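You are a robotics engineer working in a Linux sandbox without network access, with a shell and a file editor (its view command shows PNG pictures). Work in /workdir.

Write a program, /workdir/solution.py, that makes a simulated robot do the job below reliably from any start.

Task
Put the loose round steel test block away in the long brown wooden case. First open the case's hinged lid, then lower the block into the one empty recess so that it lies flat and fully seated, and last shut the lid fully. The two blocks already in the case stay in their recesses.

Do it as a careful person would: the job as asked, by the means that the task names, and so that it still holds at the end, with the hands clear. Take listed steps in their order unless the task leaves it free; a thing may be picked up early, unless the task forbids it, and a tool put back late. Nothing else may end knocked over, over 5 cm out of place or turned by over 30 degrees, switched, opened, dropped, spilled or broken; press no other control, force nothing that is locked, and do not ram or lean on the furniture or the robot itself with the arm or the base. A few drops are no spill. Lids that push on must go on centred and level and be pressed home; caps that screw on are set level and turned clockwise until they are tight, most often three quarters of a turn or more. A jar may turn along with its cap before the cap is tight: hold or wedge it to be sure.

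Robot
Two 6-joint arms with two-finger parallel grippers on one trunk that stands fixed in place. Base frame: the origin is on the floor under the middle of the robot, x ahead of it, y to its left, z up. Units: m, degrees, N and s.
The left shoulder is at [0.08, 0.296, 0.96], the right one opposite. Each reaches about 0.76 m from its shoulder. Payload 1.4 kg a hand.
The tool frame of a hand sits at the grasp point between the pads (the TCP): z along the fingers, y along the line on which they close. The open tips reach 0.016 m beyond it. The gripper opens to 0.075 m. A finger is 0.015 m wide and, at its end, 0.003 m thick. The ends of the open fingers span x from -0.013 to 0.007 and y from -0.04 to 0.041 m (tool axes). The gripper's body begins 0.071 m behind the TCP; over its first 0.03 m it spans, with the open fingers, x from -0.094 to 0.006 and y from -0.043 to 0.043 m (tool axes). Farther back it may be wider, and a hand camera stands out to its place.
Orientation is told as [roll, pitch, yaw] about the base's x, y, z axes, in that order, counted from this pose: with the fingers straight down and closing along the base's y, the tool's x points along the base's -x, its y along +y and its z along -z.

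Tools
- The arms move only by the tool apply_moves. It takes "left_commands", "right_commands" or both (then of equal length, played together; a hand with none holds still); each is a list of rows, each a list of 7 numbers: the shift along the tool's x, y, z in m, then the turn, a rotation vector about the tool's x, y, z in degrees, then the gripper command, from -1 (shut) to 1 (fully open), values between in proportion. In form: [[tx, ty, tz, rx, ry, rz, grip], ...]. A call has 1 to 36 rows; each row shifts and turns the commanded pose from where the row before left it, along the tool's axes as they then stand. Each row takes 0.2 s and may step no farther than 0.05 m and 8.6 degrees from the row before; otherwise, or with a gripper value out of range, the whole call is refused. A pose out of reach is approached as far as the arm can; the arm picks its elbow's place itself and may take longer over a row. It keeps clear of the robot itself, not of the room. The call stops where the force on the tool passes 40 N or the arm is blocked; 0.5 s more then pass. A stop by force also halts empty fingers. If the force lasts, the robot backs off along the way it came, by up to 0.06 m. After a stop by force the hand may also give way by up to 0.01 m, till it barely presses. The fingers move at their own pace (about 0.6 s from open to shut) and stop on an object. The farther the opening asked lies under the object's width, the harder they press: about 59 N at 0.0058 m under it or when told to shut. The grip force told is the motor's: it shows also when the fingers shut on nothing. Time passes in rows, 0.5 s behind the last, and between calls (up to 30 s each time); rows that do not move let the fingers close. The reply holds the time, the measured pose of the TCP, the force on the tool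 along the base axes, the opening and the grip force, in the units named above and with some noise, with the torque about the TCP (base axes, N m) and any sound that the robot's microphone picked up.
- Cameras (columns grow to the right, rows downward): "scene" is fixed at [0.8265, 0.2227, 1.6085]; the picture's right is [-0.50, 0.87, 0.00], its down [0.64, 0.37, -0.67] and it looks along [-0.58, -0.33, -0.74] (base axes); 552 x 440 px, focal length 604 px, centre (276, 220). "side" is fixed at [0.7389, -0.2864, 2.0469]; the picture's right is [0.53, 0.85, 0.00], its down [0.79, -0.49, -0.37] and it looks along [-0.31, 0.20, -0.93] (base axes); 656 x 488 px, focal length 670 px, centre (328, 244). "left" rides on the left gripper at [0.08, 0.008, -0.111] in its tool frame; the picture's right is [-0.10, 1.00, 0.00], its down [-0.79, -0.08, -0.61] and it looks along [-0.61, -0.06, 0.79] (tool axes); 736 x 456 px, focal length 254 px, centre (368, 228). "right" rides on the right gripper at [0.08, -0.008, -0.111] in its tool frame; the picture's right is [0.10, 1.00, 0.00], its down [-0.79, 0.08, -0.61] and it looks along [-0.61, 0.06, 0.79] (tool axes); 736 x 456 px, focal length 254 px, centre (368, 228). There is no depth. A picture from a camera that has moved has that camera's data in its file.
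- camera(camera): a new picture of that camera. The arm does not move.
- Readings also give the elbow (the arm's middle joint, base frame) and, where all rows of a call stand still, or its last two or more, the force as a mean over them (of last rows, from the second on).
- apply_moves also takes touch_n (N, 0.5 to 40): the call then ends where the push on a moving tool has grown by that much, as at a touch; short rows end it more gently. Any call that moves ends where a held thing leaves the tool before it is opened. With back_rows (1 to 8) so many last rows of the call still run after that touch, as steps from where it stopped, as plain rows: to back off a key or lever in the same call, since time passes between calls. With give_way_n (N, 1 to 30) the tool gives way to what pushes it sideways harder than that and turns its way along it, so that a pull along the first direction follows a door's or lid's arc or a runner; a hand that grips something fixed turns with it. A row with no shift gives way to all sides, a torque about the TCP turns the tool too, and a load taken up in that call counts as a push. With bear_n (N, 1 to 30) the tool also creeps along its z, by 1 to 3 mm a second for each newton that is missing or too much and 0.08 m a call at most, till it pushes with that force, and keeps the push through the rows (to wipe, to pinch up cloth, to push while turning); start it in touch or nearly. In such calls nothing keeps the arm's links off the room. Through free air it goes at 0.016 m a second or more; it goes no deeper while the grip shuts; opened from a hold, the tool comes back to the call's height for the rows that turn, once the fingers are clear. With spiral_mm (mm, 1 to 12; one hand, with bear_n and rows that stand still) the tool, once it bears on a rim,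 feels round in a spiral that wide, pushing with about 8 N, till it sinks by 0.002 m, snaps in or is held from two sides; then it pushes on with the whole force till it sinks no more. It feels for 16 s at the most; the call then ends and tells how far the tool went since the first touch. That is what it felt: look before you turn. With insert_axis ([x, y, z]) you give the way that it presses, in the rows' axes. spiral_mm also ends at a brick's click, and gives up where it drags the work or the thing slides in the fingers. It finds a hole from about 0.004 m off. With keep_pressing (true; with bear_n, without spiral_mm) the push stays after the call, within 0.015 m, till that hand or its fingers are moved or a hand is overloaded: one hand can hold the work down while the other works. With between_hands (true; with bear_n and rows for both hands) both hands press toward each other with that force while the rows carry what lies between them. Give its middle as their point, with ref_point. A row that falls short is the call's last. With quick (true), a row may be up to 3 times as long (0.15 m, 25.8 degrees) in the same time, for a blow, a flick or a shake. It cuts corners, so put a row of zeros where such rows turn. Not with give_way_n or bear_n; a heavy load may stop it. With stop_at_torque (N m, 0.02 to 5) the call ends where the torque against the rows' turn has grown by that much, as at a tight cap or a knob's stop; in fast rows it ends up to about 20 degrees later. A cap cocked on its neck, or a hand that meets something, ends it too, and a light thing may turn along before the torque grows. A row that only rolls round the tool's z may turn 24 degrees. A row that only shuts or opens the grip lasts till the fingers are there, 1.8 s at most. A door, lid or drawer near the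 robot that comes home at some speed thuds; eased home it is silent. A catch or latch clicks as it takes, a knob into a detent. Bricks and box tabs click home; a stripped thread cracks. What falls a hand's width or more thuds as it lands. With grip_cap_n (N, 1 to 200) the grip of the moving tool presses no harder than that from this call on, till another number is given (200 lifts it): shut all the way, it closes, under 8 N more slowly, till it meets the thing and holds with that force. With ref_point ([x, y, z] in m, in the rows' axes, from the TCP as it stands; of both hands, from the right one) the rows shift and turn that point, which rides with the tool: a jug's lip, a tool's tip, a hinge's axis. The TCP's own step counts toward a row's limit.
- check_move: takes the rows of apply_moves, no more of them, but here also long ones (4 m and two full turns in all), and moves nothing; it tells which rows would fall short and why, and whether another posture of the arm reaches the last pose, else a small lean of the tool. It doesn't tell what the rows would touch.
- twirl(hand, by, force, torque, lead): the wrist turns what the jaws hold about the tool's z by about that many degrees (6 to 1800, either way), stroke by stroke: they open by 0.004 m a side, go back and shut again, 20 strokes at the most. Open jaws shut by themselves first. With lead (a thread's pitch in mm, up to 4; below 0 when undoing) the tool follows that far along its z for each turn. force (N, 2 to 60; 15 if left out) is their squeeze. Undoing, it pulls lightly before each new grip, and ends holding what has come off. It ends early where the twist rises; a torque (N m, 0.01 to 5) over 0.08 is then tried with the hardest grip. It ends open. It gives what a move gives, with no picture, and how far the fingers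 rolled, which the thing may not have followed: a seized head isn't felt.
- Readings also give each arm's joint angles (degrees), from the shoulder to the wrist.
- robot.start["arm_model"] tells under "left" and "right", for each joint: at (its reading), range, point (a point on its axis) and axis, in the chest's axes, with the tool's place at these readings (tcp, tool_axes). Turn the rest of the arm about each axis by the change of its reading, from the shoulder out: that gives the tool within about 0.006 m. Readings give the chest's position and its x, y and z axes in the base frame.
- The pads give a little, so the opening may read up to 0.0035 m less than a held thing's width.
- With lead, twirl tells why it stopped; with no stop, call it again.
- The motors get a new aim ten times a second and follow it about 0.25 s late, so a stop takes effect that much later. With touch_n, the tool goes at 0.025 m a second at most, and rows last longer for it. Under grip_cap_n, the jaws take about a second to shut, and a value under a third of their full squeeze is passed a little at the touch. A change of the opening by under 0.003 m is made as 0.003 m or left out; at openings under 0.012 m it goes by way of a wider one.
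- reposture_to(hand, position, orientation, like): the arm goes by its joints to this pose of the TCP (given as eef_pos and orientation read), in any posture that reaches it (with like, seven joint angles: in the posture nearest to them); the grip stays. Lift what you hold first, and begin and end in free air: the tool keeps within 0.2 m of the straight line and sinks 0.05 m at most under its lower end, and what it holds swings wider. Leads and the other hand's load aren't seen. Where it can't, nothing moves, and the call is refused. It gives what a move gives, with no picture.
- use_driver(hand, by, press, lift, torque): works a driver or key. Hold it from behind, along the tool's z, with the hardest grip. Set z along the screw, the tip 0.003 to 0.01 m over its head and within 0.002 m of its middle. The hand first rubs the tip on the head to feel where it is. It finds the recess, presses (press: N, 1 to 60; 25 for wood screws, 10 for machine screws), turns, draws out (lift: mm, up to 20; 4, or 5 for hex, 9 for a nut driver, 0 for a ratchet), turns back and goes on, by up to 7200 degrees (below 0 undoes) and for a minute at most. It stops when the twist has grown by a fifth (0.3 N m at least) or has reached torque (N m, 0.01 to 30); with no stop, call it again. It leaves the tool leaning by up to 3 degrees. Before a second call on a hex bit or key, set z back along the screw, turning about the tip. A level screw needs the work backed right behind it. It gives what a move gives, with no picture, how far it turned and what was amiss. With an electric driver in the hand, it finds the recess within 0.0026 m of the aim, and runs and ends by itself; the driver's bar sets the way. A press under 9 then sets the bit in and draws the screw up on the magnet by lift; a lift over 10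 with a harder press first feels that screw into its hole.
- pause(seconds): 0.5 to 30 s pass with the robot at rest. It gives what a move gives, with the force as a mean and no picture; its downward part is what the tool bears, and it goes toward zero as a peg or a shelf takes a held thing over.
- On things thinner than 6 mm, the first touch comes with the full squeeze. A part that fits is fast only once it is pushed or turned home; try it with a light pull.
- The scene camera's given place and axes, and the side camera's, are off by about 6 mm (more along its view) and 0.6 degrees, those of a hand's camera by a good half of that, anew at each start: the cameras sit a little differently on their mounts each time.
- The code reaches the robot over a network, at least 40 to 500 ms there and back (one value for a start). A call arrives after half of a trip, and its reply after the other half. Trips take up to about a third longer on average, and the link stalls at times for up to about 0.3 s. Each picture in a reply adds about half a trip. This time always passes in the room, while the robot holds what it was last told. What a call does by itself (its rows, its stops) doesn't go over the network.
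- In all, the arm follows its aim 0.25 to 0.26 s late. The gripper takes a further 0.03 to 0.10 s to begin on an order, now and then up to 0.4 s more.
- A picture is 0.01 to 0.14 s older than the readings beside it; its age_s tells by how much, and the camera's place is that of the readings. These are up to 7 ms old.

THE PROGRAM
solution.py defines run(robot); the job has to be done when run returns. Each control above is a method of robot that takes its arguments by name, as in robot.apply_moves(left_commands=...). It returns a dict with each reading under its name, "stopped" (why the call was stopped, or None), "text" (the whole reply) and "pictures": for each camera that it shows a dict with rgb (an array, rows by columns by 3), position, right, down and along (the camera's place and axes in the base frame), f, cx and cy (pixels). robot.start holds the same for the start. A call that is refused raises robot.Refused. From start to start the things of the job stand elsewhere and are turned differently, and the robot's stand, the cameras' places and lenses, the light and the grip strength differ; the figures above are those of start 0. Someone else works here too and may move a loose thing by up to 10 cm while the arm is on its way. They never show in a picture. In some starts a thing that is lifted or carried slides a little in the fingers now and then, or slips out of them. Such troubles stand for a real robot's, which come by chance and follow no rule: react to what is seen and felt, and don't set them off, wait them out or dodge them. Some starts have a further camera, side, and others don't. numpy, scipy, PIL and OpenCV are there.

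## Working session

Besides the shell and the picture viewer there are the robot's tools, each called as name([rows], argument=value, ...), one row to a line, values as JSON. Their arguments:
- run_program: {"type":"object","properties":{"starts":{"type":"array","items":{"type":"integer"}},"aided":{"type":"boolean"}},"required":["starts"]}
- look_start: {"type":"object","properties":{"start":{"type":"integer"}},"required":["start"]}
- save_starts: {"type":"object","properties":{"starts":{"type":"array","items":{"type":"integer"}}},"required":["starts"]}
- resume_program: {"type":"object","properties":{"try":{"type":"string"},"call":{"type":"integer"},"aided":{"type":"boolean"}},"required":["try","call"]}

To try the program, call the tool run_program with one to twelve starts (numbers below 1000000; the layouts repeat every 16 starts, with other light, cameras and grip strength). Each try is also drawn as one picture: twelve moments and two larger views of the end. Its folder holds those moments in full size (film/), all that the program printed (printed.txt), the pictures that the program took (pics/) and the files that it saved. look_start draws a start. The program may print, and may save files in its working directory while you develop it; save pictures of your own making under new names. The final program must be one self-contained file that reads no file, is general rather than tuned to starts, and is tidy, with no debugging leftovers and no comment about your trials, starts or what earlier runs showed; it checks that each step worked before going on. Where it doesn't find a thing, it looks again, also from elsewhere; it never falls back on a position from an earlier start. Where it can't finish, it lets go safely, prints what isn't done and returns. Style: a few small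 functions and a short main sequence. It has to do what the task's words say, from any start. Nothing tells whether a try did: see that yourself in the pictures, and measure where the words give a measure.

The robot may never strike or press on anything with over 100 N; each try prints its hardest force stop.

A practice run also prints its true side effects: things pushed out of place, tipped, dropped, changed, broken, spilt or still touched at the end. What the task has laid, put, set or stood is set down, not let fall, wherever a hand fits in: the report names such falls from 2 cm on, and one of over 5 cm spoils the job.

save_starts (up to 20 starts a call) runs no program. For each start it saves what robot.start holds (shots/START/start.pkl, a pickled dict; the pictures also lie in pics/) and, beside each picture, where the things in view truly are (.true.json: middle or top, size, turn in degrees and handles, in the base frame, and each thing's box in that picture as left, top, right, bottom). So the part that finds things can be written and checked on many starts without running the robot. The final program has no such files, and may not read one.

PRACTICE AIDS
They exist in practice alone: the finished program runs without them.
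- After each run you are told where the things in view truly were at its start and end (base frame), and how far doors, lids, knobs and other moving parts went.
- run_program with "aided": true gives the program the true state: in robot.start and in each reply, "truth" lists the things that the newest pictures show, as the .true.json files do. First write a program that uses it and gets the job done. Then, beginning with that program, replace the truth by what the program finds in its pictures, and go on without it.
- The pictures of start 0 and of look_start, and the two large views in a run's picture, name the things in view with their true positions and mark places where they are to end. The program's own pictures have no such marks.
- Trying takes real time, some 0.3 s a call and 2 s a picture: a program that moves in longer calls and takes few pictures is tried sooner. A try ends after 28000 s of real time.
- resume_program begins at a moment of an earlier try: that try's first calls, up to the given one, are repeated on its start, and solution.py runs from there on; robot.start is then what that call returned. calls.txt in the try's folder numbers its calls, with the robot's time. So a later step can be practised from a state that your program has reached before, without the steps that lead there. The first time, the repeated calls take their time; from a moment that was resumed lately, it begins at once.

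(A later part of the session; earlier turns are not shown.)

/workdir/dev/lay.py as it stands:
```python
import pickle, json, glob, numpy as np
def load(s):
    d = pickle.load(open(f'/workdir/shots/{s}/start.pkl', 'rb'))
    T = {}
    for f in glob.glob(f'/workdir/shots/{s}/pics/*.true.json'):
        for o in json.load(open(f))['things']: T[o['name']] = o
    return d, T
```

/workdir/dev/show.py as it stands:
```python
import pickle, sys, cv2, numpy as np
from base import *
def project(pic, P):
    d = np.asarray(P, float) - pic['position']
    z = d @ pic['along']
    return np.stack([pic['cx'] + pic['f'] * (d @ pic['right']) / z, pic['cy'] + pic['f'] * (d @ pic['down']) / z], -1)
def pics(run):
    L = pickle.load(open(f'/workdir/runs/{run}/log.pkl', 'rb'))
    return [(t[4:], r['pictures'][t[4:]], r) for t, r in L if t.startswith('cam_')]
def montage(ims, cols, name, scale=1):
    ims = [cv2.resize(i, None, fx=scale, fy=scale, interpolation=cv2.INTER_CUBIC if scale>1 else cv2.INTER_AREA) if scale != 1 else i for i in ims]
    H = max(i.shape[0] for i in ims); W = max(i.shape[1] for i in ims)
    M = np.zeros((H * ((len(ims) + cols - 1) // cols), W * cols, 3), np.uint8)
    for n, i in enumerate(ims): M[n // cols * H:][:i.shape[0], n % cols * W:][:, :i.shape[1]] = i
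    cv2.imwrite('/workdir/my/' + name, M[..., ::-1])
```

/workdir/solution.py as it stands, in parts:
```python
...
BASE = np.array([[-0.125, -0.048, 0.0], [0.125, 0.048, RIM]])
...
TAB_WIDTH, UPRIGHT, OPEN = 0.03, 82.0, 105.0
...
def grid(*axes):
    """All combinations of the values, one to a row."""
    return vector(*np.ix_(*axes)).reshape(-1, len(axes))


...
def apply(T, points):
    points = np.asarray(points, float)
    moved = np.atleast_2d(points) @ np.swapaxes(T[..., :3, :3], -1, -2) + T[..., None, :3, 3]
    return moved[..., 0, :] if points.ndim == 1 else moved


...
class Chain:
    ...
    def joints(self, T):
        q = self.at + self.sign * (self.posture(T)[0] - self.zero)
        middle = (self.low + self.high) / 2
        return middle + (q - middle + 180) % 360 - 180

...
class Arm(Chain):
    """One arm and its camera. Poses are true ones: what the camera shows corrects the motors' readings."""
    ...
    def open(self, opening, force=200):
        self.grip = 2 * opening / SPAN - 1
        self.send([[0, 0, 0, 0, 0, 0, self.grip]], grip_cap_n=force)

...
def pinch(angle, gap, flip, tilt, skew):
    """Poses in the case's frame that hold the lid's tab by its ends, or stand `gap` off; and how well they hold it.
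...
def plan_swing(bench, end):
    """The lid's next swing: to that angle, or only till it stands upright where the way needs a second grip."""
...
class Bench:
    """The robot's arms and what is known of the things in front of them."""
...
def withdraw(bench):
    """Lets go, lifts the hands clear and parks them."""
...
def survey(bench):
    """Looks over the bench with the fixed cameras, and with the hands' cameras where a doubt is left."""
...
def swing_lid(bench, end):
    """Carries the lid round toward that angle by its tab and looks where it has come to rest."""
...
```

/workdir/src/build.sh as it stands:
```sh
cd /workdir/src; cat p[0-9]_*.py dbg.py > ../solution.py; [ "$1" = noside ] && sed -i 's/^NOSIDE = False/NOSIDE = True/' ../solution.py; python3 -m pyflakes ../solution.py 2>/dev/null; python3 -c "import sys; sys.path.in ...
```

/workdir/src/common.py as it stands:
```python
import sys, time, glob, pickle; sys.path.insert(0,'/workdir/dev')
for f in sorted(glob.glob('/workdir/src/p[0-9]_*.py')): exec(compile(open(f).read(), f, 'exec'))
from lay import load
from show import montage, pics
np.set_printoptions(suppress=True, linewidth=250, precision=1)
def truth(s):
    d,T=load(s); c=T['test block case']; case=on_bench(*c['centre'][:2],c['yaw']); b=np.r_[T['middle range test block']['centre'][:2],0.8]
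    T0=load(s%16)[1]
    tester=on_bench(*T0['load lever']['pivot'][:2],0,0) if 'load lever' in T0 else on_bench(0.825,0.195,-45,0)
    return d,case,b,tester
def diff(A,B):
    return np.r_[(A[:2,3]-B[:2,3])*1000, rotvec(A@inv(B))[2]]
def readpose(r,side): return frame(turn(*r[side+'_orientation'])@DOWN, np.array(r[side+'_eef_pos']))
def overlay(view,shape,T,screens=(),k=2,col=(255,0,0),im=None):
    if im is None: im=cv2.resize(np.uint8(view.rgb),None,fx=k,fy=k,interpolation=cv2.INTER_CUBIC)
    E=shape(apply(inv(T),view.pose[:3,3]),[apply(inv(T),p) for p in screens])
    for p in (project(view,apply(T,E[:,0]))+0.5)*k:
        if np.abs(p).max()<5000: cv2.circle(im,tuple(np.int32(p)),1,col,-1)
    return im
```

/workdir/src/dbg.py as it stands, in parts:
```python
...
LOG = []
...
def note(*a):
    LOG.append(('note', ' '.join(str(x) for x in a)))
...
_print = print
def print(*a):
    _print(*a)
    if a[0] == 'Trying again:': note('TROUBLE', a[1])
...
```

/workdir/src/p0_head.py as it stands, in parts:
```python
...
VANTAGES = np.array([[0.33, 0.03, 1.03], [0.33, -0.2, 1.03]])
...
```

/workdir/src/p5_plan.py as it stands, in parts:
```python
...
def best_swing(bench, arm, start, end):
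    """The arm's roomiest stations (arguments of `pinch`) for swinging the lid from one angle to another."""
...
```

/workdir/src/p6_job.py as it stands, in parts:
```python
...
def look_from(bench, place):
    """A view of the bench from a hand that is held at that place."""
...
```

```bash
cd /workdir/src; python3 endpics.py 041 042; cat t_hist.py; cat strip.py
```

```text
exec(open('common.py').read())
import json
from multiprocessing import Pool
cv2.setNumThreads(1)
def V(f):
    j=json.load(open(f[:-3]+'json')); j['rgb']=cv2.imread(f)[...,::-1]; return view_of(j)
def job(s):
    run=glob.glob(f'/workdir/runs/03[2-9]_start{s}')[-1]; d,case,b,tester=truth(s%16); out=[]
    robot=type('R',(),{'start':d}); bench=Bench(robot); bench.tester=tester
    for f,g in list(zip(sorted(glob.glob(run+'/pics/*_scene.png')),sorted(glob.glob(run+'/pics/*_side.png'))))[1:]:
        c,a,q,views=find_case([V(f),V(g)])
        feet=bench.spots(0.003,0.005); feet=feet[box_distance(c,BASE,feet)>0.02]
        T,sc=find_block(views,feet,0)
        out.append(f"{f.split('/')[-1][:3]}:lid{a:.0f} "+(f"blk{np.int32((T[:2,3]-b[:2])*1000)}" if sc>.6 else '-'))
    return f'{s} '+' | '.join(out)
with Pool(2) as p: print('\n'.join(p.map(job,list(map(int,sys.argv[1:])))))
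import sys,glob,cv2,numpy as np
sys.path.insert(0,'/workdir/dev')
from show import montage
run=glob.glob(f'/workdir/runs/*_start{sys.argv[1]}')[-1]; ims=[]
lo,hi=(int(a) for a in sys.argv[2:4]) if len(sys.argv)>2 else (0,999)
for f in sorted(glob.glob(run+'/pics/*.png')):
    n=f.split('/')[-1][:-4]
    if not lo<=int(n[:3])<=hi or 'scene' in n: continue
    im=cv2.resize(cv2.imread(f)[...,::-1],(330,220),interpolation=cv2.INTER_AREA).copy(); cv2.putText(im,n,(3,18),0,.6,(255,255,0),2); ims.append(im)
montage(ims,6,'strip.png')
```

View /workdir/my/ends.png

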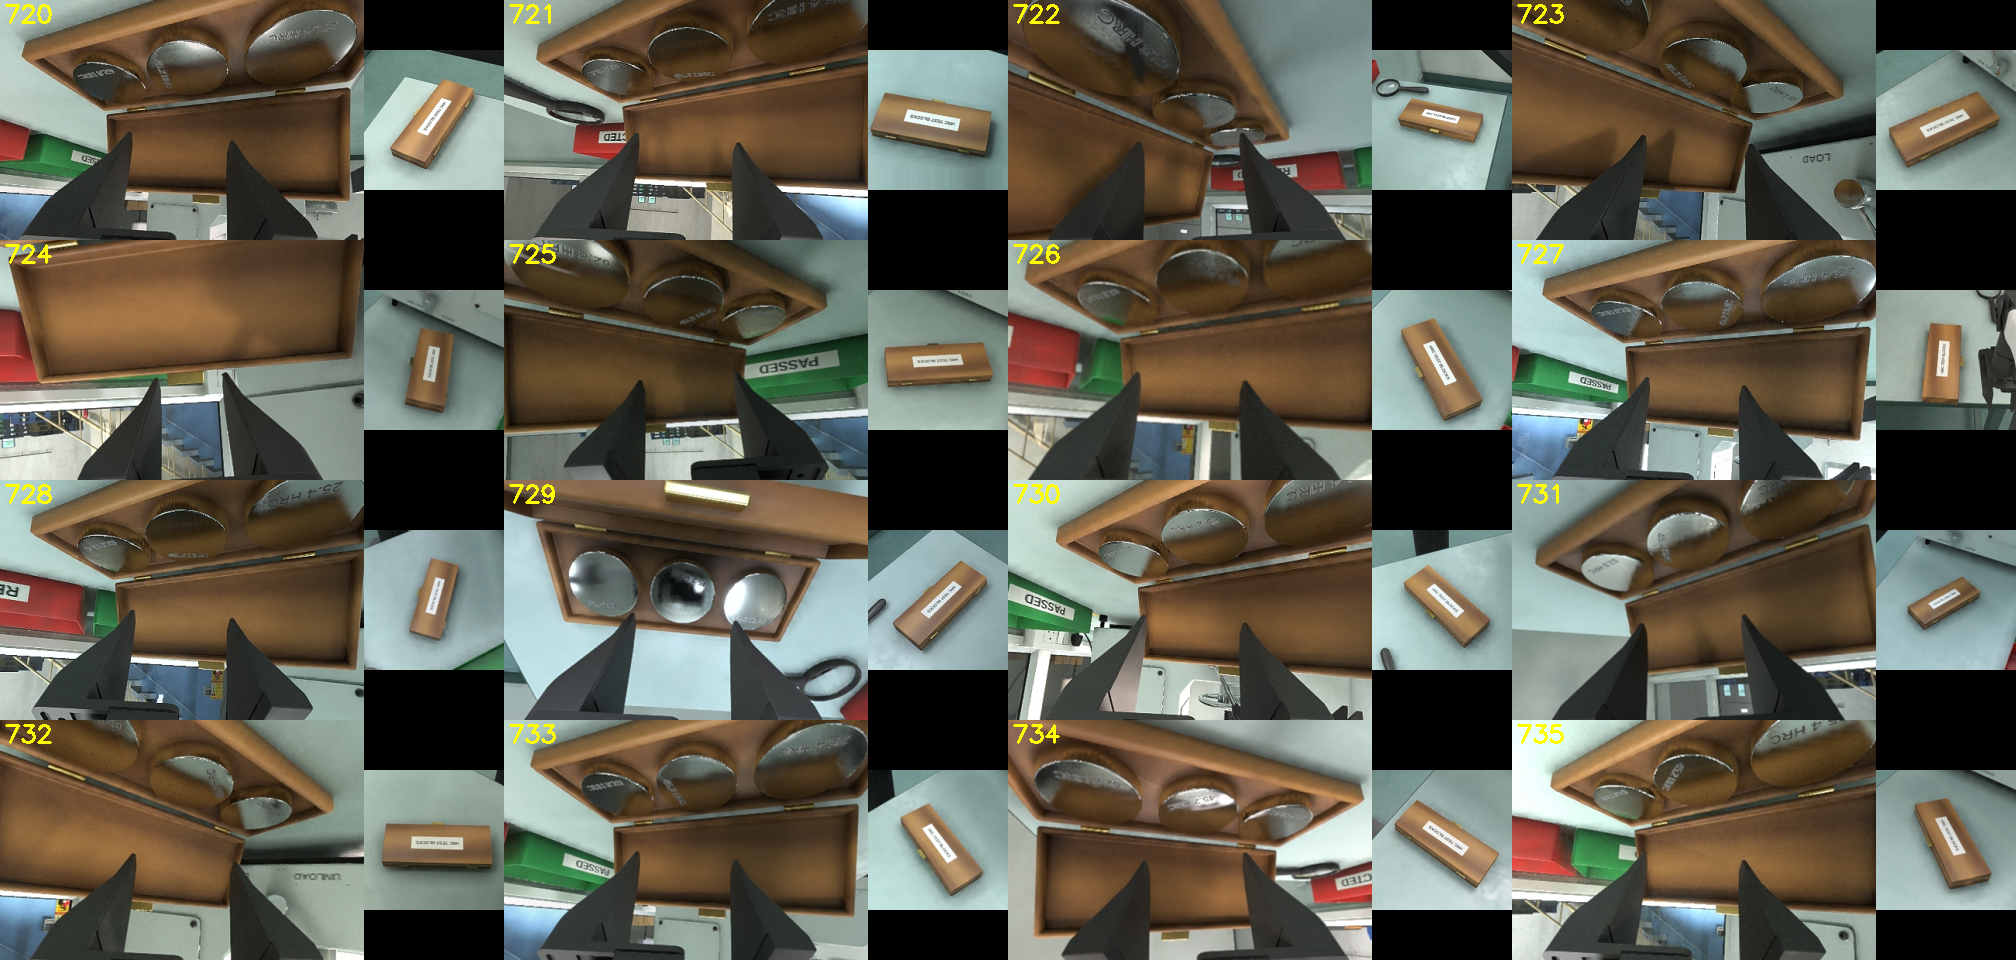

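```bash
cd /workdir/src; sed -i 's#runs/03\[2-9\]_start#runs/04[1-9]_start#' t_hist.py; python3 t_hist.py 720 721 724 725 726 730 733 734 2>&1 | tail -12; for s in 724 725 730 734; do echo == $s; grep -n -i -E "left the tool|thud" ../runs/04*_start$s/calls.txt | cut -c1-200; done; head -5 ../runs/041_start724/calls.txt | cut -c1-200; python3 strip.py 724
```

```text
720 006:lid0 blk[4 1] | 041:lid105 blk[-7  4] | 050:lid105 blk[-40 -40] | 080:lid105 - | 113:lid0 -
721 007:lid0 blk[10 -9] | 043:lid105 blk[ 10 -15] | 052:lid105 blk[79 14] | 092:lid105 - | 122:lid0 -
724 006:lid0 blk[-1  1] | 042:lid105 blk[  4 -16] | 055:lid105 blk[  43 -100] | 099:lid105 - | 126:lid105 - | 157:lid0 -
725 007:lid0 blk[-4  5] | 039:lid82 blk[-4 -6] | 071:lid105 blk[1 2] | 116:lid105 - | 135:lid0 -
726 006:lid0 blk[5 5] | 039:lid105 blk[0 2] | 049:lid105 blk[41 50] | 091:lid105 blk[ 329 -297] | 121:lid0 blk[ 320 -309]
730 007:lid0 blk[3 0] | 039:lid82 blk[3 0] | 067:lid105 blk[6 0] | 076:lid105 blk[ 3 -3] | 110:lid105 blk[180 101] | 136:lid0 blk[111  98]
733 006:lid0 blk[ 0 -7] | 044:lid105 blk[0 7] | 057:lid105 blk[-80   7] | 095:lid105 - | 127:lid0 -
734 007:lid0 blk[-2  3] | 040:lid105 blk[6 9] | 088:lid105 - | 111:lid0 -
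== 724
== 725
== 730
== 734
1 4.2 s apply_moves
2 5.3 s apply_moves
3 7.9 s apply_moves
4 9.3 s apply_moves
5 9.6 s camera
```

View /workdir/my/strip.png

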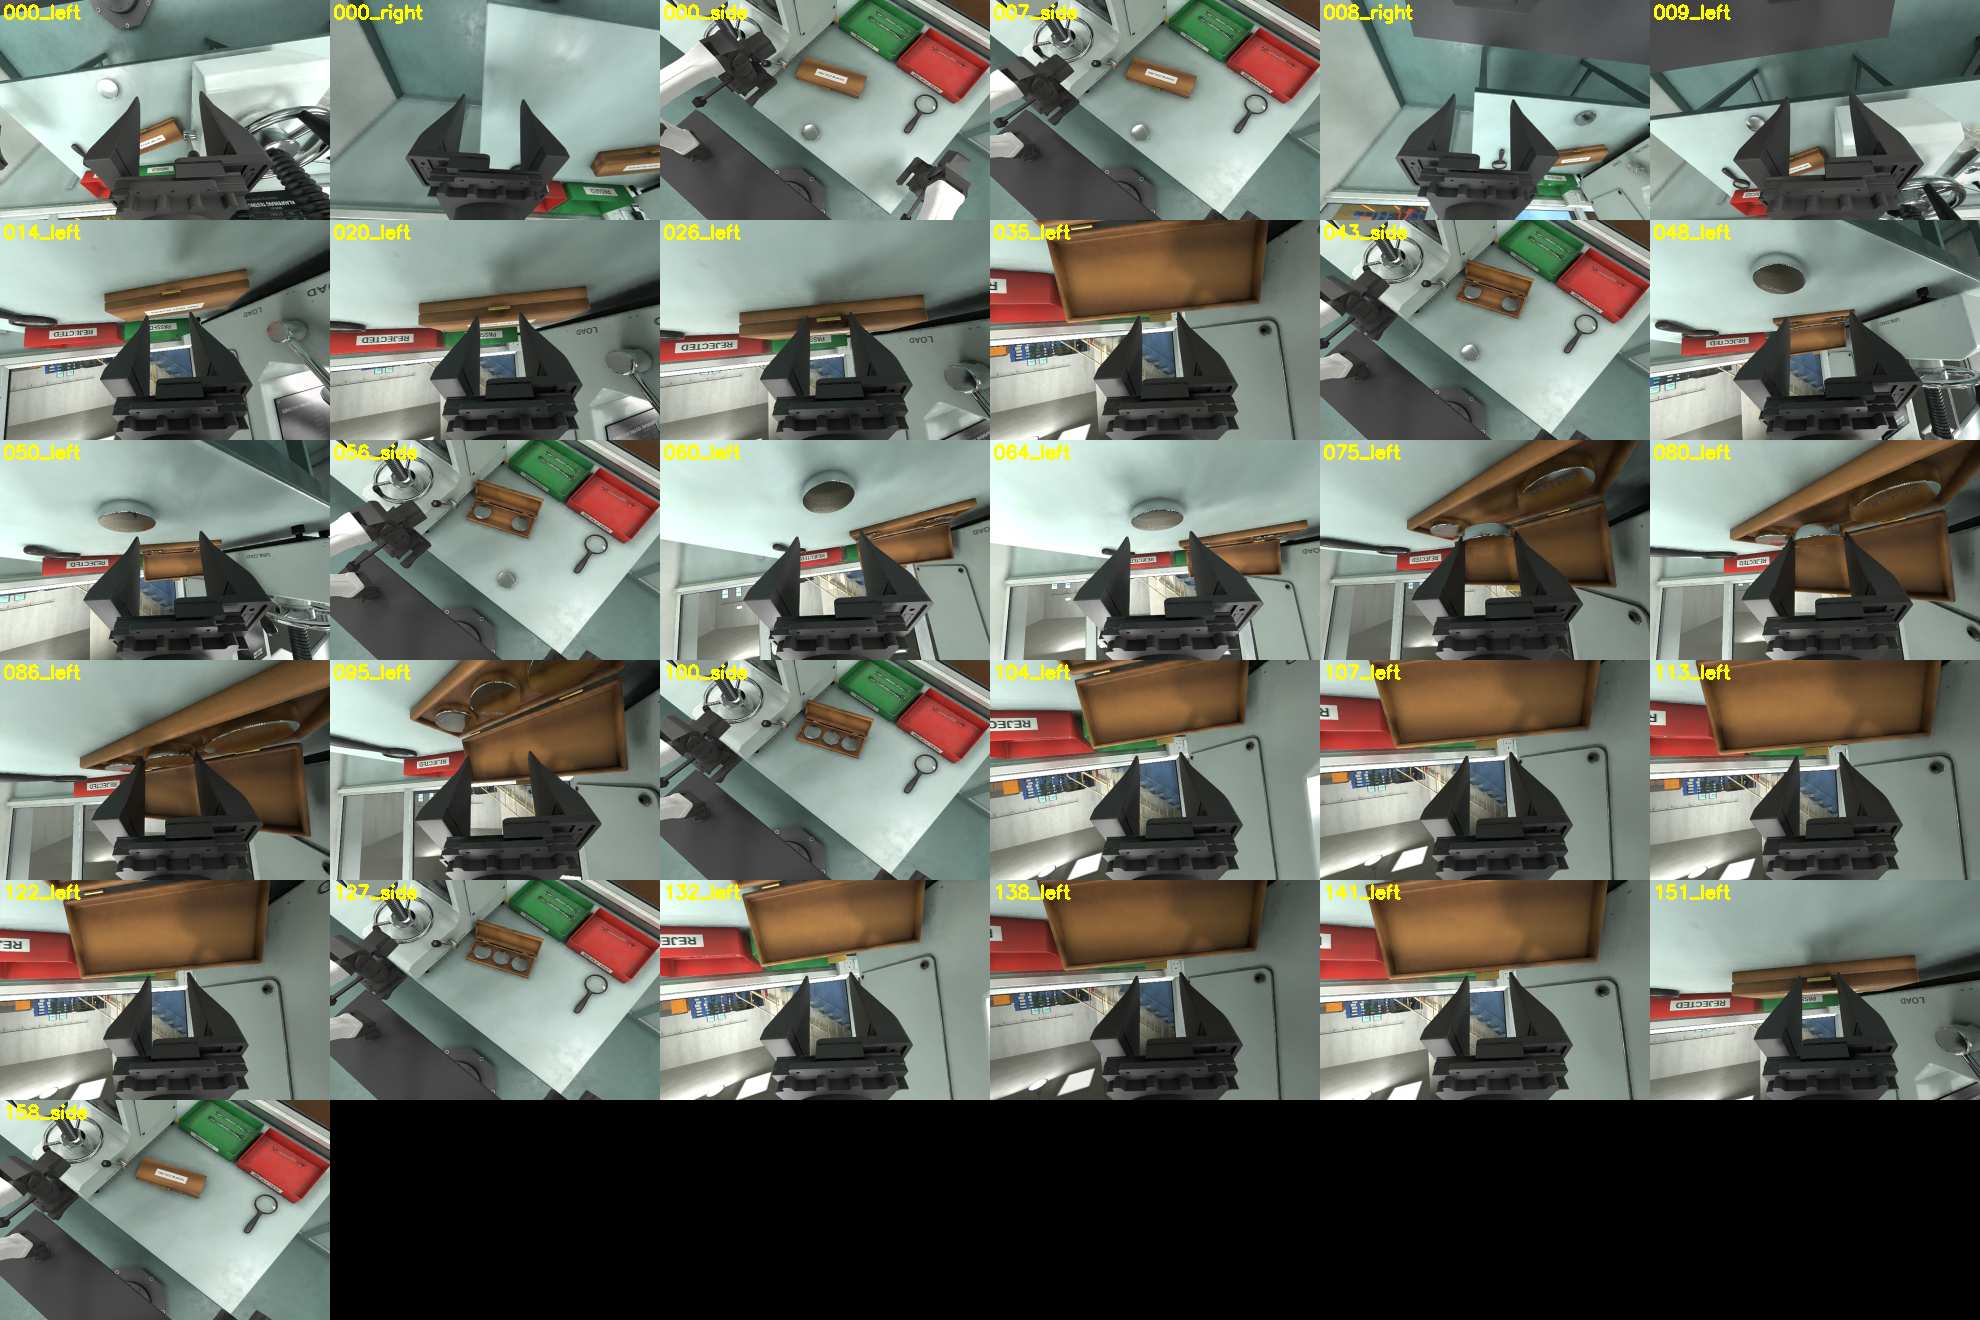

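```bash
cd /workdir/src; cat > hook8.py <<'E'

FORCE = [14]
_open2 = Arm.open
def _open3(self, opening, force=200):
    _open2(self, opening, FORCE[0] if force == 14 else force)
Arm.open = _open3
def _run(robot):
    bench = Bench(robot); out = []; last = None
    order = [(24, 14, 40, 14, 40, 24), (40, 24, 14, 24, 14, 40)][int(robot.start['left_eef_pos'][0] * 1e4) % 2]
    for force in order:
        for end in (OPEN, 0):
            try:
                withdraw(bench); bench.seated = True; survey(bench)
                if not bench.angle:
                    if last is not None: out.append('(%.0f)' % (1000 * norm(apply(bench.case, grid(*BASE.T)) - last, axis=1).max()))
                    last = apply(bench.case, grid(*BASE.T))
                if bench.angle == end: continue
                FORCE[0] = force; n = len(LOG); note('force', force, end)
                for a in bench.arms: a.mishaps = 0
                swing_lid(bench, end); res = 'ok'
            except Trouble as t:
                res = 'slip' if 'left the tool' in str(t) else str(t)[:22]
            thud = any(k == 'apply_moves' and 'thud' in r['text'] for k, r in LOG[n:])
            out.append(f"{force}{'O' if end else 'C'}:{res}{'~'*thud}>{bench.angle:.0f}")
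    withdraw(bench); _print(' '.join(out))
E
sh build.sh; cat hook8.py >> ../solution.py; python3 -c "import sys; sys.path.insert(0,'/workdir'); import solution"
cat > t_pl.py <<'E'
exec(open('common.py').read())
from multiprocessing import Pool
class R: pass
def job(s):
    d,case,b,tester=truth(s); r=R(); r.start=d; W=Bench(r)
    W.case,W.tester=case,tester; W.angle=0.; w=plan_swing(W,OPEN); st=w.stations[2:-2]
    q=w.arm.joints(case@pinch(*st.T)[0]); hold=pinch(*st.T)[1]
    return '%2d %s f%3d tilt %s skew %s hold %.1f dq %s'%(s,w.arm.side[0],st[0,2],np.int32(st[::2,3]),np.int32(st[::2,4]),hold.min(),np.int32(np.abs(np.diff(q,axis=0)).sum(0)))
with Pool(2) as pool: print('\n'.join(pool.map(job,range(16))))
E
python3 t_pl.py
```

```text
 0 r f  0 tilt [50 40 35 35 35 35] skew [0 0 0 0 0 0] hold 2.0 dq [27 14 14 13 17 34]
 1 r f  0 tilt [45 45 45 45 50 50] skew [0 0 0 0 0 0] hold 2.0 dq [ 4 26 60 42  4  4]
 2 r f180 tilt [-20 -20 -15 -15 -15 -15] skew [0 0 0 0 0 0] hold 1.0 dq [ 5 37 46 24  2  5]
 3 l f  0 tilt [45 45 45 45 45 45] skew [0 0 0 0 0 0] hold 2.0 dq [ 7 25 55 33  5  6]
 4 l f  0 tilt [45 45 45 45 50 50] skew [0 0 0 0 0 0] hold 2.0 dq [ 9 19 45 33  8 10]
 5 l f  0 tilt [40 30 40 55 65 65] skew [18  6  0  0  0  0] hold 1.3 dq [  8  42  97 110  31  21]
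 6 r f  0 tilt [45 45 50 60 60 60] skew [0 0 0 0 0 0] hold 2.0 dq [ 8 21 45 39 13 14]
 7 r f  0 tilt [45 40 40 35 35 35] skew [0 0 0 0 0 0] hold 2.0 dq [25 12 14 15 12 31]
 8 r f  0 tilt [45 45 45 50 55 55] skew [0 0 0 0 0 0] hold 2.0 dq [ 5 21 50 43  6  7]
 9 r f  0 tilt [45 50 50 50 50 45] skew [0 0 0 0 0 0] hold 2.0 dq [18  8 13 16 12 26]
10 r f  0 tilt [ 20  15  10 -10 -30 -50] skew [-12 -12 -18 -18 -18 -24] hold 0.6 dq [36 27 44 37 77 33]
11 l f  0 tilt [45 45 45 45 50 50] skew [0 0 0 0 0 0] hold 2.0 dq [ 0 26 60 43  0  0]
12 r f  0 tilt [45 45 45 45 50 50] skew [0 0 0 0 0 0] hold 2.0 dq [ 0 25 59 43  0  0]
13 r f  0 tilt [45 45 50 50 50 50] skew [0 0 0 0 0 0] hold 2.0 dq [14 11 24 14 10 19]
14 l f  0 tilt [45 55 65 65 65 60] skew [0 0 0 0 0 0] hold 1.9 dq [17 14 32 29 38 27]
15 r f  0 tilt [45 45 50 55 60 60] skew [0 0 0 0 0 0] hold 2.0 dq [ 4 21 47 53  7  9]
```

run_program(starts=[724,725,730,734,708,709])

```text
start 724: the program ran to its end; ended at 657 s after 263 calls; force stops 0; side effects: none; picture: runs/043_start724/film.png
truly, at the start (base frame, m): block case lid middle [0.582, 0.173, 0.828], turned to -0.0 degrees (shut 0.0, open 105.0); middle range test block middle [0.358, 0.079, 0.806], turned 68.0 degrees; block case top [0.582, 0.173, 0.807], turned -70.0 degrees; load lever middle [0.466, 0.311, 0.942], turned to -0.0 degrees (shut 0.0, open 60.0); handwheel middle [0.424, 0.45, 1.009], turned to -0.0 degrees (shut -1350.0, open 1560.0); anvil middle [0.428, 0.45, 1.129], slid to -0.0 (shut -0.03, open 0.035); magnifying glass middle [0.67, -0.169, 0.809], turned 5.0 degrees; test block case middle [0.582, 0.173, 0.808], turned -70.0 degrees
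truly, at the end (base frame, m): block case lid middle [0.583, 0.173, 0.828], turned to -0.0 degrees (shut 0.0, open 105.0); middle range test block middle [0.358, 0.079, 0.806], turned 68.0 degrees; block case top [0.583, 0.174, 0.807], turned -69.0 degrees; handwheel middle [0.424, 0.45, 1.009], turned to -0.0 degrees (shut -1350.0, open 1560.0); load lever middle [0.466, 0.311, 0.942], turned to -0.0 degrees (shut 0.0, open 60.0); anvil middle [0.428, 0.45, 1.129], slid to -0.0 (shut -0.03, open 0.035); low range test block middle [0.557, 0.244, 0.813], turned -69.0 degrees
truly, parts that move: block case lid turns from 0 (shut) to 105 (open) degrees: -0 at the start, -0 to 105 on the way, -0 at the end; load lever turns from 0 (shut) to 60 (open) degrees: -0 at the start, -0 to -0 on the way, -0 at the end; handwheel turns from -1350 (shut) to 1560 (open) degrees: -0 at the start, -0 to -0 on the way, -0 at the end; anvil slides from -30 (shut) to 35 (open) mm: -0 at the start, -0 to -0 on the way, -0 at the end; spare wall switch turns from 0 (shut) to 10 (open) degrees: -0 at the start, -0 to -0 on the way, -0 at the end
24O:ok>105 24C:ok~>0 (0) 14O:ok>105 14C:ok~>0 (2) 40O:ok>105 40C:slip>105 14C:ok>0 (3) 40O:ok>105 40C:slip~>0 (7) 24O:ok>105 24C:ok>0
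t 657.0

start 725: the program ran to its end; ended at 765 s after 294 calls; force stops 0; side effects: none; picture: runs/043_start725/film.png
truly, at the start (base frame, m): block case lid middle [0.631, 0.015, 0.828], turned to -0.0 degrees (shut 0.0, open 105.0); middle range test block middle [0.441, -0.043, 0.806], turned 119.0 degrees; block case top [0.631, 0.015, 0.807], turned -143.0 degrees; load lever middle [0.516, 0.211, 0.942], turned to -0.0 degrees (shut 0.0, open 60.0); handwheel middle [0.474, 0.35, 1.009], turned to -0.0 degrees (shut -1350.0, open 1560.0); anvil middle [0.478, 0.35, 1.129], slid to -0.0 (shut -0.03, open 0.035); test block case middle [0.631, 0.015, 0.808], turned -143.0 degrees
truly, at the end (base frame, m): block case lid middle [0.621, 0.025, 0.828], turned to -0.0 degrees (shut 0.0, open 105.0); middle range test block middle [0.441, -0.043, 0.806], turned 119.0 degrees; block case top [0.621, 0.025, 0.807], turned -142.0 degrees; handwheel middle [0.474, 0.35, 1.009], turned to -0.0 degrees (shut -1350.0, open 1560.0); anvil middle [0.478, 0.35, 1.129], slid to -0.0 (shut -0.03, open 0.035); load lever middle [0.516, 0.211, 0.942], turned to -0.0 degrees (shut 0.0, open 60.0)
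truly, parts that move: block case lid turns from 0 (shut) to 105 (open) degrees: -0 at the start, -0 to 105 on the way, -0 at the end; load lever turns from 0 (shut) to 60 (open) degrees: -0 at the start, -0 to -0 on the way, -0 at the end; handwheel turns from -1350 (shut) to 1560 (open) degrees: -0 at the start, -0 to -0 on the way, -0 at the end; anvil slides from -30 (shut) to 35 (open) mm: -0 at the start, -0 to -0 on the way, -0 at the end
40O:ok>105 40C:slip~>0 (16) 24O:ok>105 24C:slip~>0 (2) 14O:ok>105 14C:ok>0 (2) 24O:ok>105 24C:ok~>0 (3) 14O:ok>105 14C:ok>0 (3) 40O:ok>105 40C:ok~>0
t 764.6

start 730: the program ran to its end; ended at 761 s after 293 calls; force stops 0; side effects: none; picture: runs/043_start730/film.png
truly, at the start (base frame, m): block case lid middle [0.553, -0.11, 0.828], turned to -0.0 degrees (shut 0.0, open 105.0); middle range test block middle [0.454, 0.065, 0.806], turned -63.0 degrees; block case top [0.553, -0.11, 0.807], turned 25.0 degrees; load lever middle [0.516, 0.211, 0.942], turned to -0.0 degrees (shut 0.0, open 60.0); handwheel middle [0.475, 0.35, 1.009], turned to -0.0 degrees (shut -1350.0, open 1560.0); test block case middle [0.553, -0.11, 0.808], turned 25.0 degrees; anvil middle [0.478, 0.35, 1.129], slid to -0.0 (shut -0.03, open 0.035)
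truly, at the end (base frame, m): block case lid middle [0.544, -0.053, 0.867], turned to 83.2 degrees (shut 0.0, open 105.0); middle range test block middle [0.454, 0.065, 0.806], turned -63.0 degrees; block case top [0.563, -0.104, 0.807], turned 21.0 degrees; handwheel middle [0.475, 0.35, 1.009], turned to -0.0 degrees (shut -1350.0, open 1560.0); anvil middle [0.478, 0.35, 1.129], slid to -0.0 (shut -0.03, open 0.035); load lever middle [0.516, 0.211, 0.942], turned to -0.0 degrees (shut 0.0, open 60.0); low range test block middle [0.491, -0.134, 0.813], turned 23.0 degrees; test block case middle [0.563, -0.104, 0.808], turned 21.0 degrees
truly, parts that move: block case lid turns from 0 (shut) to 105 (open) degrees: -0 at the start, -0 to 105 on the way, 83.2 at the end; load lever turns from 0 (shut) to 60 (open) degrees: -0 at the start, -0 to -0 on the way, -0 at the end; handwheel turns from -1350 (shut) to 1560 (open) degrees: -0 at the start, -0 to -0 on the way, -0 at the end; anvil slides from -30 (shut) to 35 (open) mm: -0 at the start, -0 to -0 on the way, -0 at the end
24O:slip>86 24C:ok~>0 (6) 14O:slip>78 14C:ok~>0 (2) 40O:slip>105 40C:ok>86 14O:ok>105 14C:ok>86 40O:ok>105 40C:ok>86 24O:ok>105 24C:ok>86
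t 760.7

start 734: the program ran to its end; ended at 708 s after 299 calls; force stops 0; side effects: none; picture: runs/043_start734/film.png
truly, at the start (base frame, m): block case lid middle [0.507, -0.049, 0.828], turned to -0.0 degrees (shut 0.0, open 105.0); middle range test block middle [0.442, 0.158, 0.806], turned -87.0 degrees; block case top [0.507, -0.049, 0.807], turned 177.0 degrees; load lever middle [0.516, 0.311, 0.942], turned to -0.0 degrees (shut 0.0, open 60.0); test block case middle [0.507, -0.049, 0.808], turned 177.0 degrees; handwheel middle [0.474, 0.45, 1.009], turned to -0.0 degrees (shut -1350.0, open 1560.0); anvil middle [0.478, 0.45, 1.129], slid to -0.0 (shut -0.03, open 0.035)
truly, at the end (base frame, m): block case lid middle [0.513, -0.048, 0.828], turned to -0.0 degrees (shut 0.0, open 105.0); middle range test block middle [0.442, 0.158, 0.806], turned -87.0 degrees; block case top [0.513, -0.049, 0.807], turned 174.0 degrees; handwheel middle [0.474, 0.45, 1.009], turned to -0.0 degrees (shut -1350.0, open 1560.0); load lever middle [0.516, 0.311, 0.942], turned to -0.0 degrees (shut 0.0, open 60.0); anvil middle [0.478, 0.45, 1.129], slid to -0.0 (shut -0.03, open 0.035); high range test block middle [0.439, -0.041, 0.813], turned 174.0 degrees; test block case middle [0.513, -0.049, 0.808], turned 174.0 degrees
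truly, parts that move: block case lid turns from 0 (shut) to 105 (open) degrees: -0 at the start, -0 to 105 on the way, -0 at the end; load lever turns from 0 (shut) to 60 (open) degrees: -0 at the start, -0 to -0 on the way, -0 at the end; handwheel turns from -1350 (shut) to 1560 (open) degrees: -0 at the start, -0 to -0 on the way, -0 at the end; anvil slides from -30 (shut) to 35 (open) mm: -0 at the start, -0 to -0 on the way, -0 at the end
24O:ok>105 24C:ok>0 (0) 14O:ok>105 14C:ok>0 (2) 40O:ok>105 40C:ok~>0 (3) 14O:ok>105 14C:ok>0 (2) 40O:ok>105 40C:slip~>0 (6) 24O:ok>105 24C:ok~>0
t 708.1

start 708: the program ran to its end; ended at 534 s after 197 calls; force stops 0; side effects: none; picture: runs/043_start708/film.png
truly, at the start (base frame, m): block case lid middle [0.582, 0.173, 0.828], turned to -0.0 degrees (shut 0.0, open 105.0); middle range test block middle [0.358, 0.079, 0.806], turned 68.0 degrees; block case top [0.582, 0.173, 0.807], turned -70.0 degrees; load lever middle [0.466, 0.311, 0.942], turned to -0.0 degrees (shut 0.0, open 60.0); handwheel middle [0.424, 0.45, 1.009], turned to -0.0 degrees (shut -1350.0, open 1560.0); anvil middle [0.428, 0.45, 1.129], slid to -0.0 (shut -0.03, open 0.035); magnifying glass middle [0.67, -0.169, 0.809], turned 5.0 degrees; test block case middle [0.582, 0.173, 0.808], turned -70.0 degrees; load dial middle [0.45, 0.322, 1.41], turned to 60.0 degrees (shut -60.0, open 60.0)
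truly, at the end (base frame, m): block case lid middle [0.619, 0.186, 0.867], turned to 65.5 degrees (shut 0.0, open 105.0); middle range test block middle [0.358, 0.079, 0.806], turned 68.0 degrees; block case top [0.582, 0.173, 0.807], turned -70.0 degrees; handwheel middle [0.424, 0.45, 1.009], turned to -0.0 degrees (shut -1350.0, open 1560.0); load lever middle [0.466, 0.311, 0.942], turned to -0.0 degrees (shut 0.0, open 60.0); anvil middle [0.428, 0.45, 1.129], slid to -0.0 (shut -0.03, open 0.035); low range test block middle [0.557, 0.243, 0.813], turned -70.0 degrees; test block case middle [0.582, 0.173, 0.808], turned -70.0 degrees
truly, parts that move: block case lid turns from 0 (shut) to 105 (open) degrees: -0 at the start, -0 to 105 on the way, 65.5 at the end; load lever turns from 0 (shut) to 60 (open) degrees: -0 at the start, -0 to -0 on the way, -0 at the end; handwheel turns from -1350 (shut) to 1560 (open) degrees: -0 at the start, -0 to -0 on the way, -0 at the end; anvil slides from -30 (shut) to 35 (open) mm: -0 at the start, -0 to -0 on the way, -0 at the end; load dial turns from -60 (shut) to 60 (open) degrees: 60 at the start, 60 to 60 on the way, 60 at the end; spare wall switch turns from 0 (shut) to 10 (open) degrees: -0 at the start, -0 to -0 on the way, -0 at the end
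40O:ok>105 40C:the case does not show>105 24O:the case does not show>82 (3) (3) 14O:the fingers missed the>0 (0) (0) 24O:the fingers missed the>0 (1) (1) 14O:the fingers missed the>0 (1) (1) 40O:the case does not show>0 (1)
t 534.3

start 709: the program ran to its end; ended at 691 s after 277 calls; force stops 0; side effects: none; picture: runs/043_start709/film.png
truly, at the start (base frame, m): block case lid middle [0.631, 0.015, 0.828], turned to -0.0 degrees (shut 0.0, open 105.0); middle range test block middle [0.441, -0.043, 0.806], turned 119.0 degrees; block case top [0.631, 0.015, 0.807], turned -143.0 degrees; load lever middle [0.516, 0.211, 0.942], turned to -0.0 degrees (shut 0.0, open 60.0); handwheel middle [0.475, 0.35, 1.009], turned to -0.0 degrees (shut -1350.0, open 1560.0); anvil middle [0.478, 0.35, 1.129], slid to -0.0 (shut -0.03, open 0.035); diamond indenter middle [0.478, 0.35, 1.256], slid to -0.0 (shut 0.0, open 0.005); test block case middle [0.631, 0.015, 0.808], turned -143.0 degrees; load dial middle [0.5, 0.222, 1.41], turned to 60.0 degrees (shut -60.0, open 60.0)
truly, at the end (base frame, m): block case lid middle [0.623, 0.027, 0.828], turned to -0.0 degrees (shut 0.0, open 105.0); middle range test block middle [0.441, -0.043, 0.806], turned 119.0 degrees; block case top [0.623, 0.026, 0.807], turned -142.0 degrees; handwheel middle [0.475, 0.35, 1.009], turned to -0.0 degrees (shut -1350.0, open 1560.0); anvil middle [0.478, 0.35, 1.129], slid to -0.0 (shut -0.03, open 0.035); load lever middle [0.516, 0.211, 0.942], turned to -0.0 degrees (shut 0.0, open 60.0); diamond indenter middle [0.478, 0.35, 1.256], slid to -0.0 (shut 0.0, open 0.005)
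truly, parts that move: block case lid turns from 0 (shut) to 105 (open) degrees: -0 at the start, -0 to 105 on the way, -0 at the end; load lever turns from 0 (shut) to 60 (open) degrees: -0 at the start, -0 to -0 on the way, -0 at the end; handwheel turns from -1350 (shut) to 1560 (open) degrees: -0 at the start, -0 to -0 on the way, -0 at the end; anvil slides from -30 (shut) to 35 (open) mm: -0 at the start, -0 to -0 on the way, -0 at the end; diamond indenter slides from 0 (shut) to 5 (open) mm: -0 at the start, -0 to -0 on the way, -0 at the end; load dial turns from -60 (shut) to 60 (open) degrees: 60 at the start, 60 to 60 on the way, 60 at the end
40O:slip>105 40C:slip~>0 (4) 24O:ok>105 24C:slip~>0 (2) 14O:ok>105 14C:ok~>0 (5) 24O:ok>105 24C:ok>0 (3) 14O:slip>105 (6) (0) 40O:ok>105 40C:ok>0
t 690.4
```

```bash
cd /workdir/src; python3 rep.py 043_start708 q | grep -v plan_route | sed -n 14,52p | cut -c1-150; python3 rep.py 043_start708 q 13 14 15 16 17 18 >/dev/null
```

```text
find_case [580.6 164.4 -70. ] 105.0 0.84
find_block [588.3 160.8   0. ] 0.27
find_block [555.  234.9   0. ] 0.99
find_block [607.  92.   0.] 0.99
force 40 0
plan_swing left 0.19 1.45 105.0 0.0
  grip 0.0505 0.0
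 fit#10 case 0.84 n489 a105.0 [ 0.5 10.   7.5] [-3.3 -2.6 -1.1]
 fit#11 case 0.93 n569 a105.0 [1.3 1.4 0.5] [ 0.3 -0.1  0.1]
 fit#12 case 0.78 n593 a105.0 [-0.1 -2.4  0.9] [ 0.3 -0.5 -0.3]
  grip 0.0293 31.9
   !! 103.1 stopped in row 18 (left hand): the held thing left the tool; the commanded pose is now the measured one ['stopped in row 18 (left hand): t
  grip 0.0455 0.0
 fit#13 case 0.45 n435 a86.0 [ 0.1 -2.1 -3.5] [-0.3  0.5  1.3]
find_case [584.2 162.7 -70. ] 0.0 0.57
right_way_round 2 -0.02
find_case [584.2 165.8 111.3] 0.0 0.57
right_way_round 3 0.04
find_case [571.7 161.  -68.8] 82.0 0.5
force 24 105.0
plan_swing left 0.31 1.2 82.0 105.0
  grip 0.0505 0.1
 fit#18 case 0.53 n395 a74.0 [21.8  2.8 -4.1] [-2.4 -3.8 -0.5]
find_case [584.2 162.7 110. ] 0.0 0.57
right_way_round 2 0.02
find_case [582.5 165.8 110. ] 0.0 0.57
right_way_round 3 0.03
find_case [584.2 162.7 -70. ] 0.0 0.57
right_way_round 2 -0.02
find_case [584.2 162.7 -70. ] 0.0 0.57
right_way_round 3 -0.04
find_case [584.2 164.  -70. ] 0.0 0.57
right_way_round 4 -0.06
force 14 105.0
plan_swing left 0.19 1.37 0.0 105.0
  grip 0.0505 0.0
 fit#26 case 0.52 n206 a7.0 [-2.9  2.6  4.6] [-2.9 -2.1  1.1]
 fit#27 case 0.53 n272 a0.0 [-3.4 -0.6  1. ] [-0.2  0.8 -0.2]
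 fit#28 case 0.56 n208 a0.0 [-0.9 -0.2 -0.1] [-0.  -0.1  0. ]
```

View /workdir/my/rep.png

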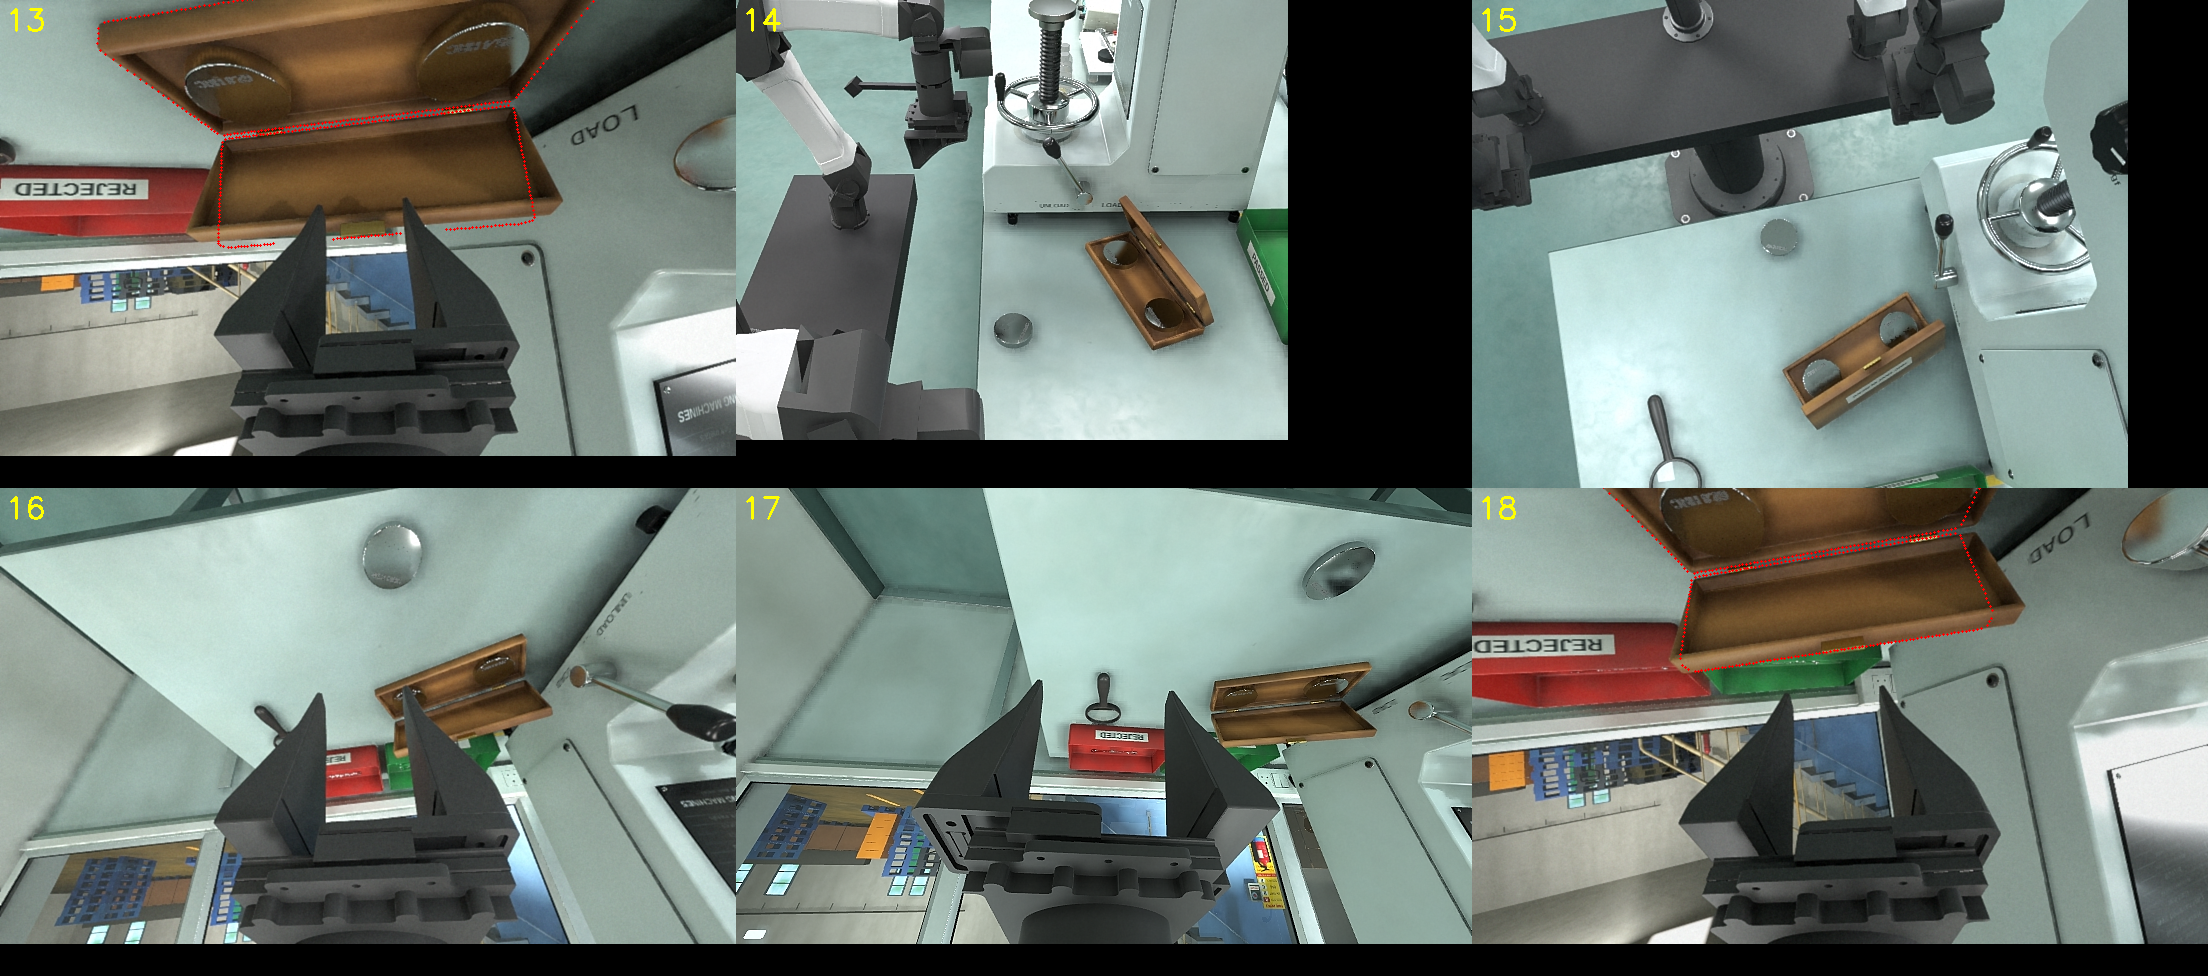

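```bash
cd /workdir/src; python3 - <<'E'
import json,glob
f=sorted(glob.glob('/workdir/shots/10/pics/*true.json'))[0]
j=json.load(open(f)); print(type(j)); 
for t in (j if isinstance(j,list) else j.get('things',j.values())):
    if 'lid' in str(t): print(t)
E
cat > hook9.py <<'E'

RESTS = (0.0, 7.0, *np.arange(46., 95, 4), OPEN)
def arc(stations):
    angles = stations[:, 0]
    steps = np.linspace(angles[0], angles[-1], int(np.ptp(angles) / 4) + 3)[1:]
    rising = stations[np.argsort(angles)].T
    return pinch(steps, *(np.interp(steps, rising[0], column) for column in rising[1:]))[0]
def plan_swing(bench, end):
    return min((best_swing(bench, arm, bench.angle, end) for arm in bench.arms), key=lambda swing: swing.cost)
def true_angle(robot):
    r = robot.camera(camera='scene')
    t = [t for t in r['truth'] if t['name'] == 'block case lid'][0]
    return [v for k, v in t.items() if k in ('turned_to', 'angle', 'now', 'at', 'value')], t
def _run(robot):
    bench = Bench(robot); out = []
    withdraw(bench); bench.seated = True; survey(bench); case = bench.case
    for end in (70, 62, 56, 50, 92, 66):
        try:
            for a in bench.arms: a.mishaps = 0
            swing_lid(bench, end); res = 'ok'
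        except Trouble as t:
            res = 'slip' if 'left the tool' in str(t) else str(t)[:22]
        bench.seated = True; seen = bench.angle; withdraw(bench)
        note('REST')
        for name in bench.robot.start['pictures']:
            if name not in ('left', 'right'): r = robot.camera(camera=name)
        t = [t for t in r['truth'] if t['name'] == 'block case lid'][0]
        angle = float(ANGLE(t)); note('TRUE', angle)
        if angle > 10: look_from(bench, VANTAGES[0])
        bench.angle = min(RESTS, key=lambda rest: abs(rest - angle))
        out.append(f"{end}:{res} seen {seen:.0f} true {angle:.1f};")
    _print(' '.join(out))
E
```

```text
<class 'dict'>
{'name': 'block case lid', 'centre': [0.553, -0.11, 0.828], 'handles': [[0.576, -0.16, 0.822]], 'moves': 'turns', 'axis': [-0.91, -0.42, 0.0], 'pivot': [0.532, -0.065, 0.816], 'now': -0.0, 'shut_open': [0.0, 105.0], 'box': [107, 220, 226, 310]}
{'name': 'anvil', 'centre': [0.478, 0.35, 1.129], 'moves': 'slides', 'axis': [0.0, 0.0, 1.0], 'now': -0.0, 'shut_open': [-0.03, 0.035], 'box': [489, 399, 546, 456]}
```

```bash
cd /workdir/src; python3 - <<'E'
s=open('hook9.py').read()
a=s.index('def true_angle'); b=s.index('def _run')
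s=s[:a]+s[b:]
s=s.replace("float(ANGLE(t))","float(t['now'])")
open('hook9.py','w').write(s)
E
sh build.sh; cat hook9.py >> ../solution.py; python3 -c "import sys; sys.path.insert(0,'/workdir'); import solution"
```

```text
(no output)
```

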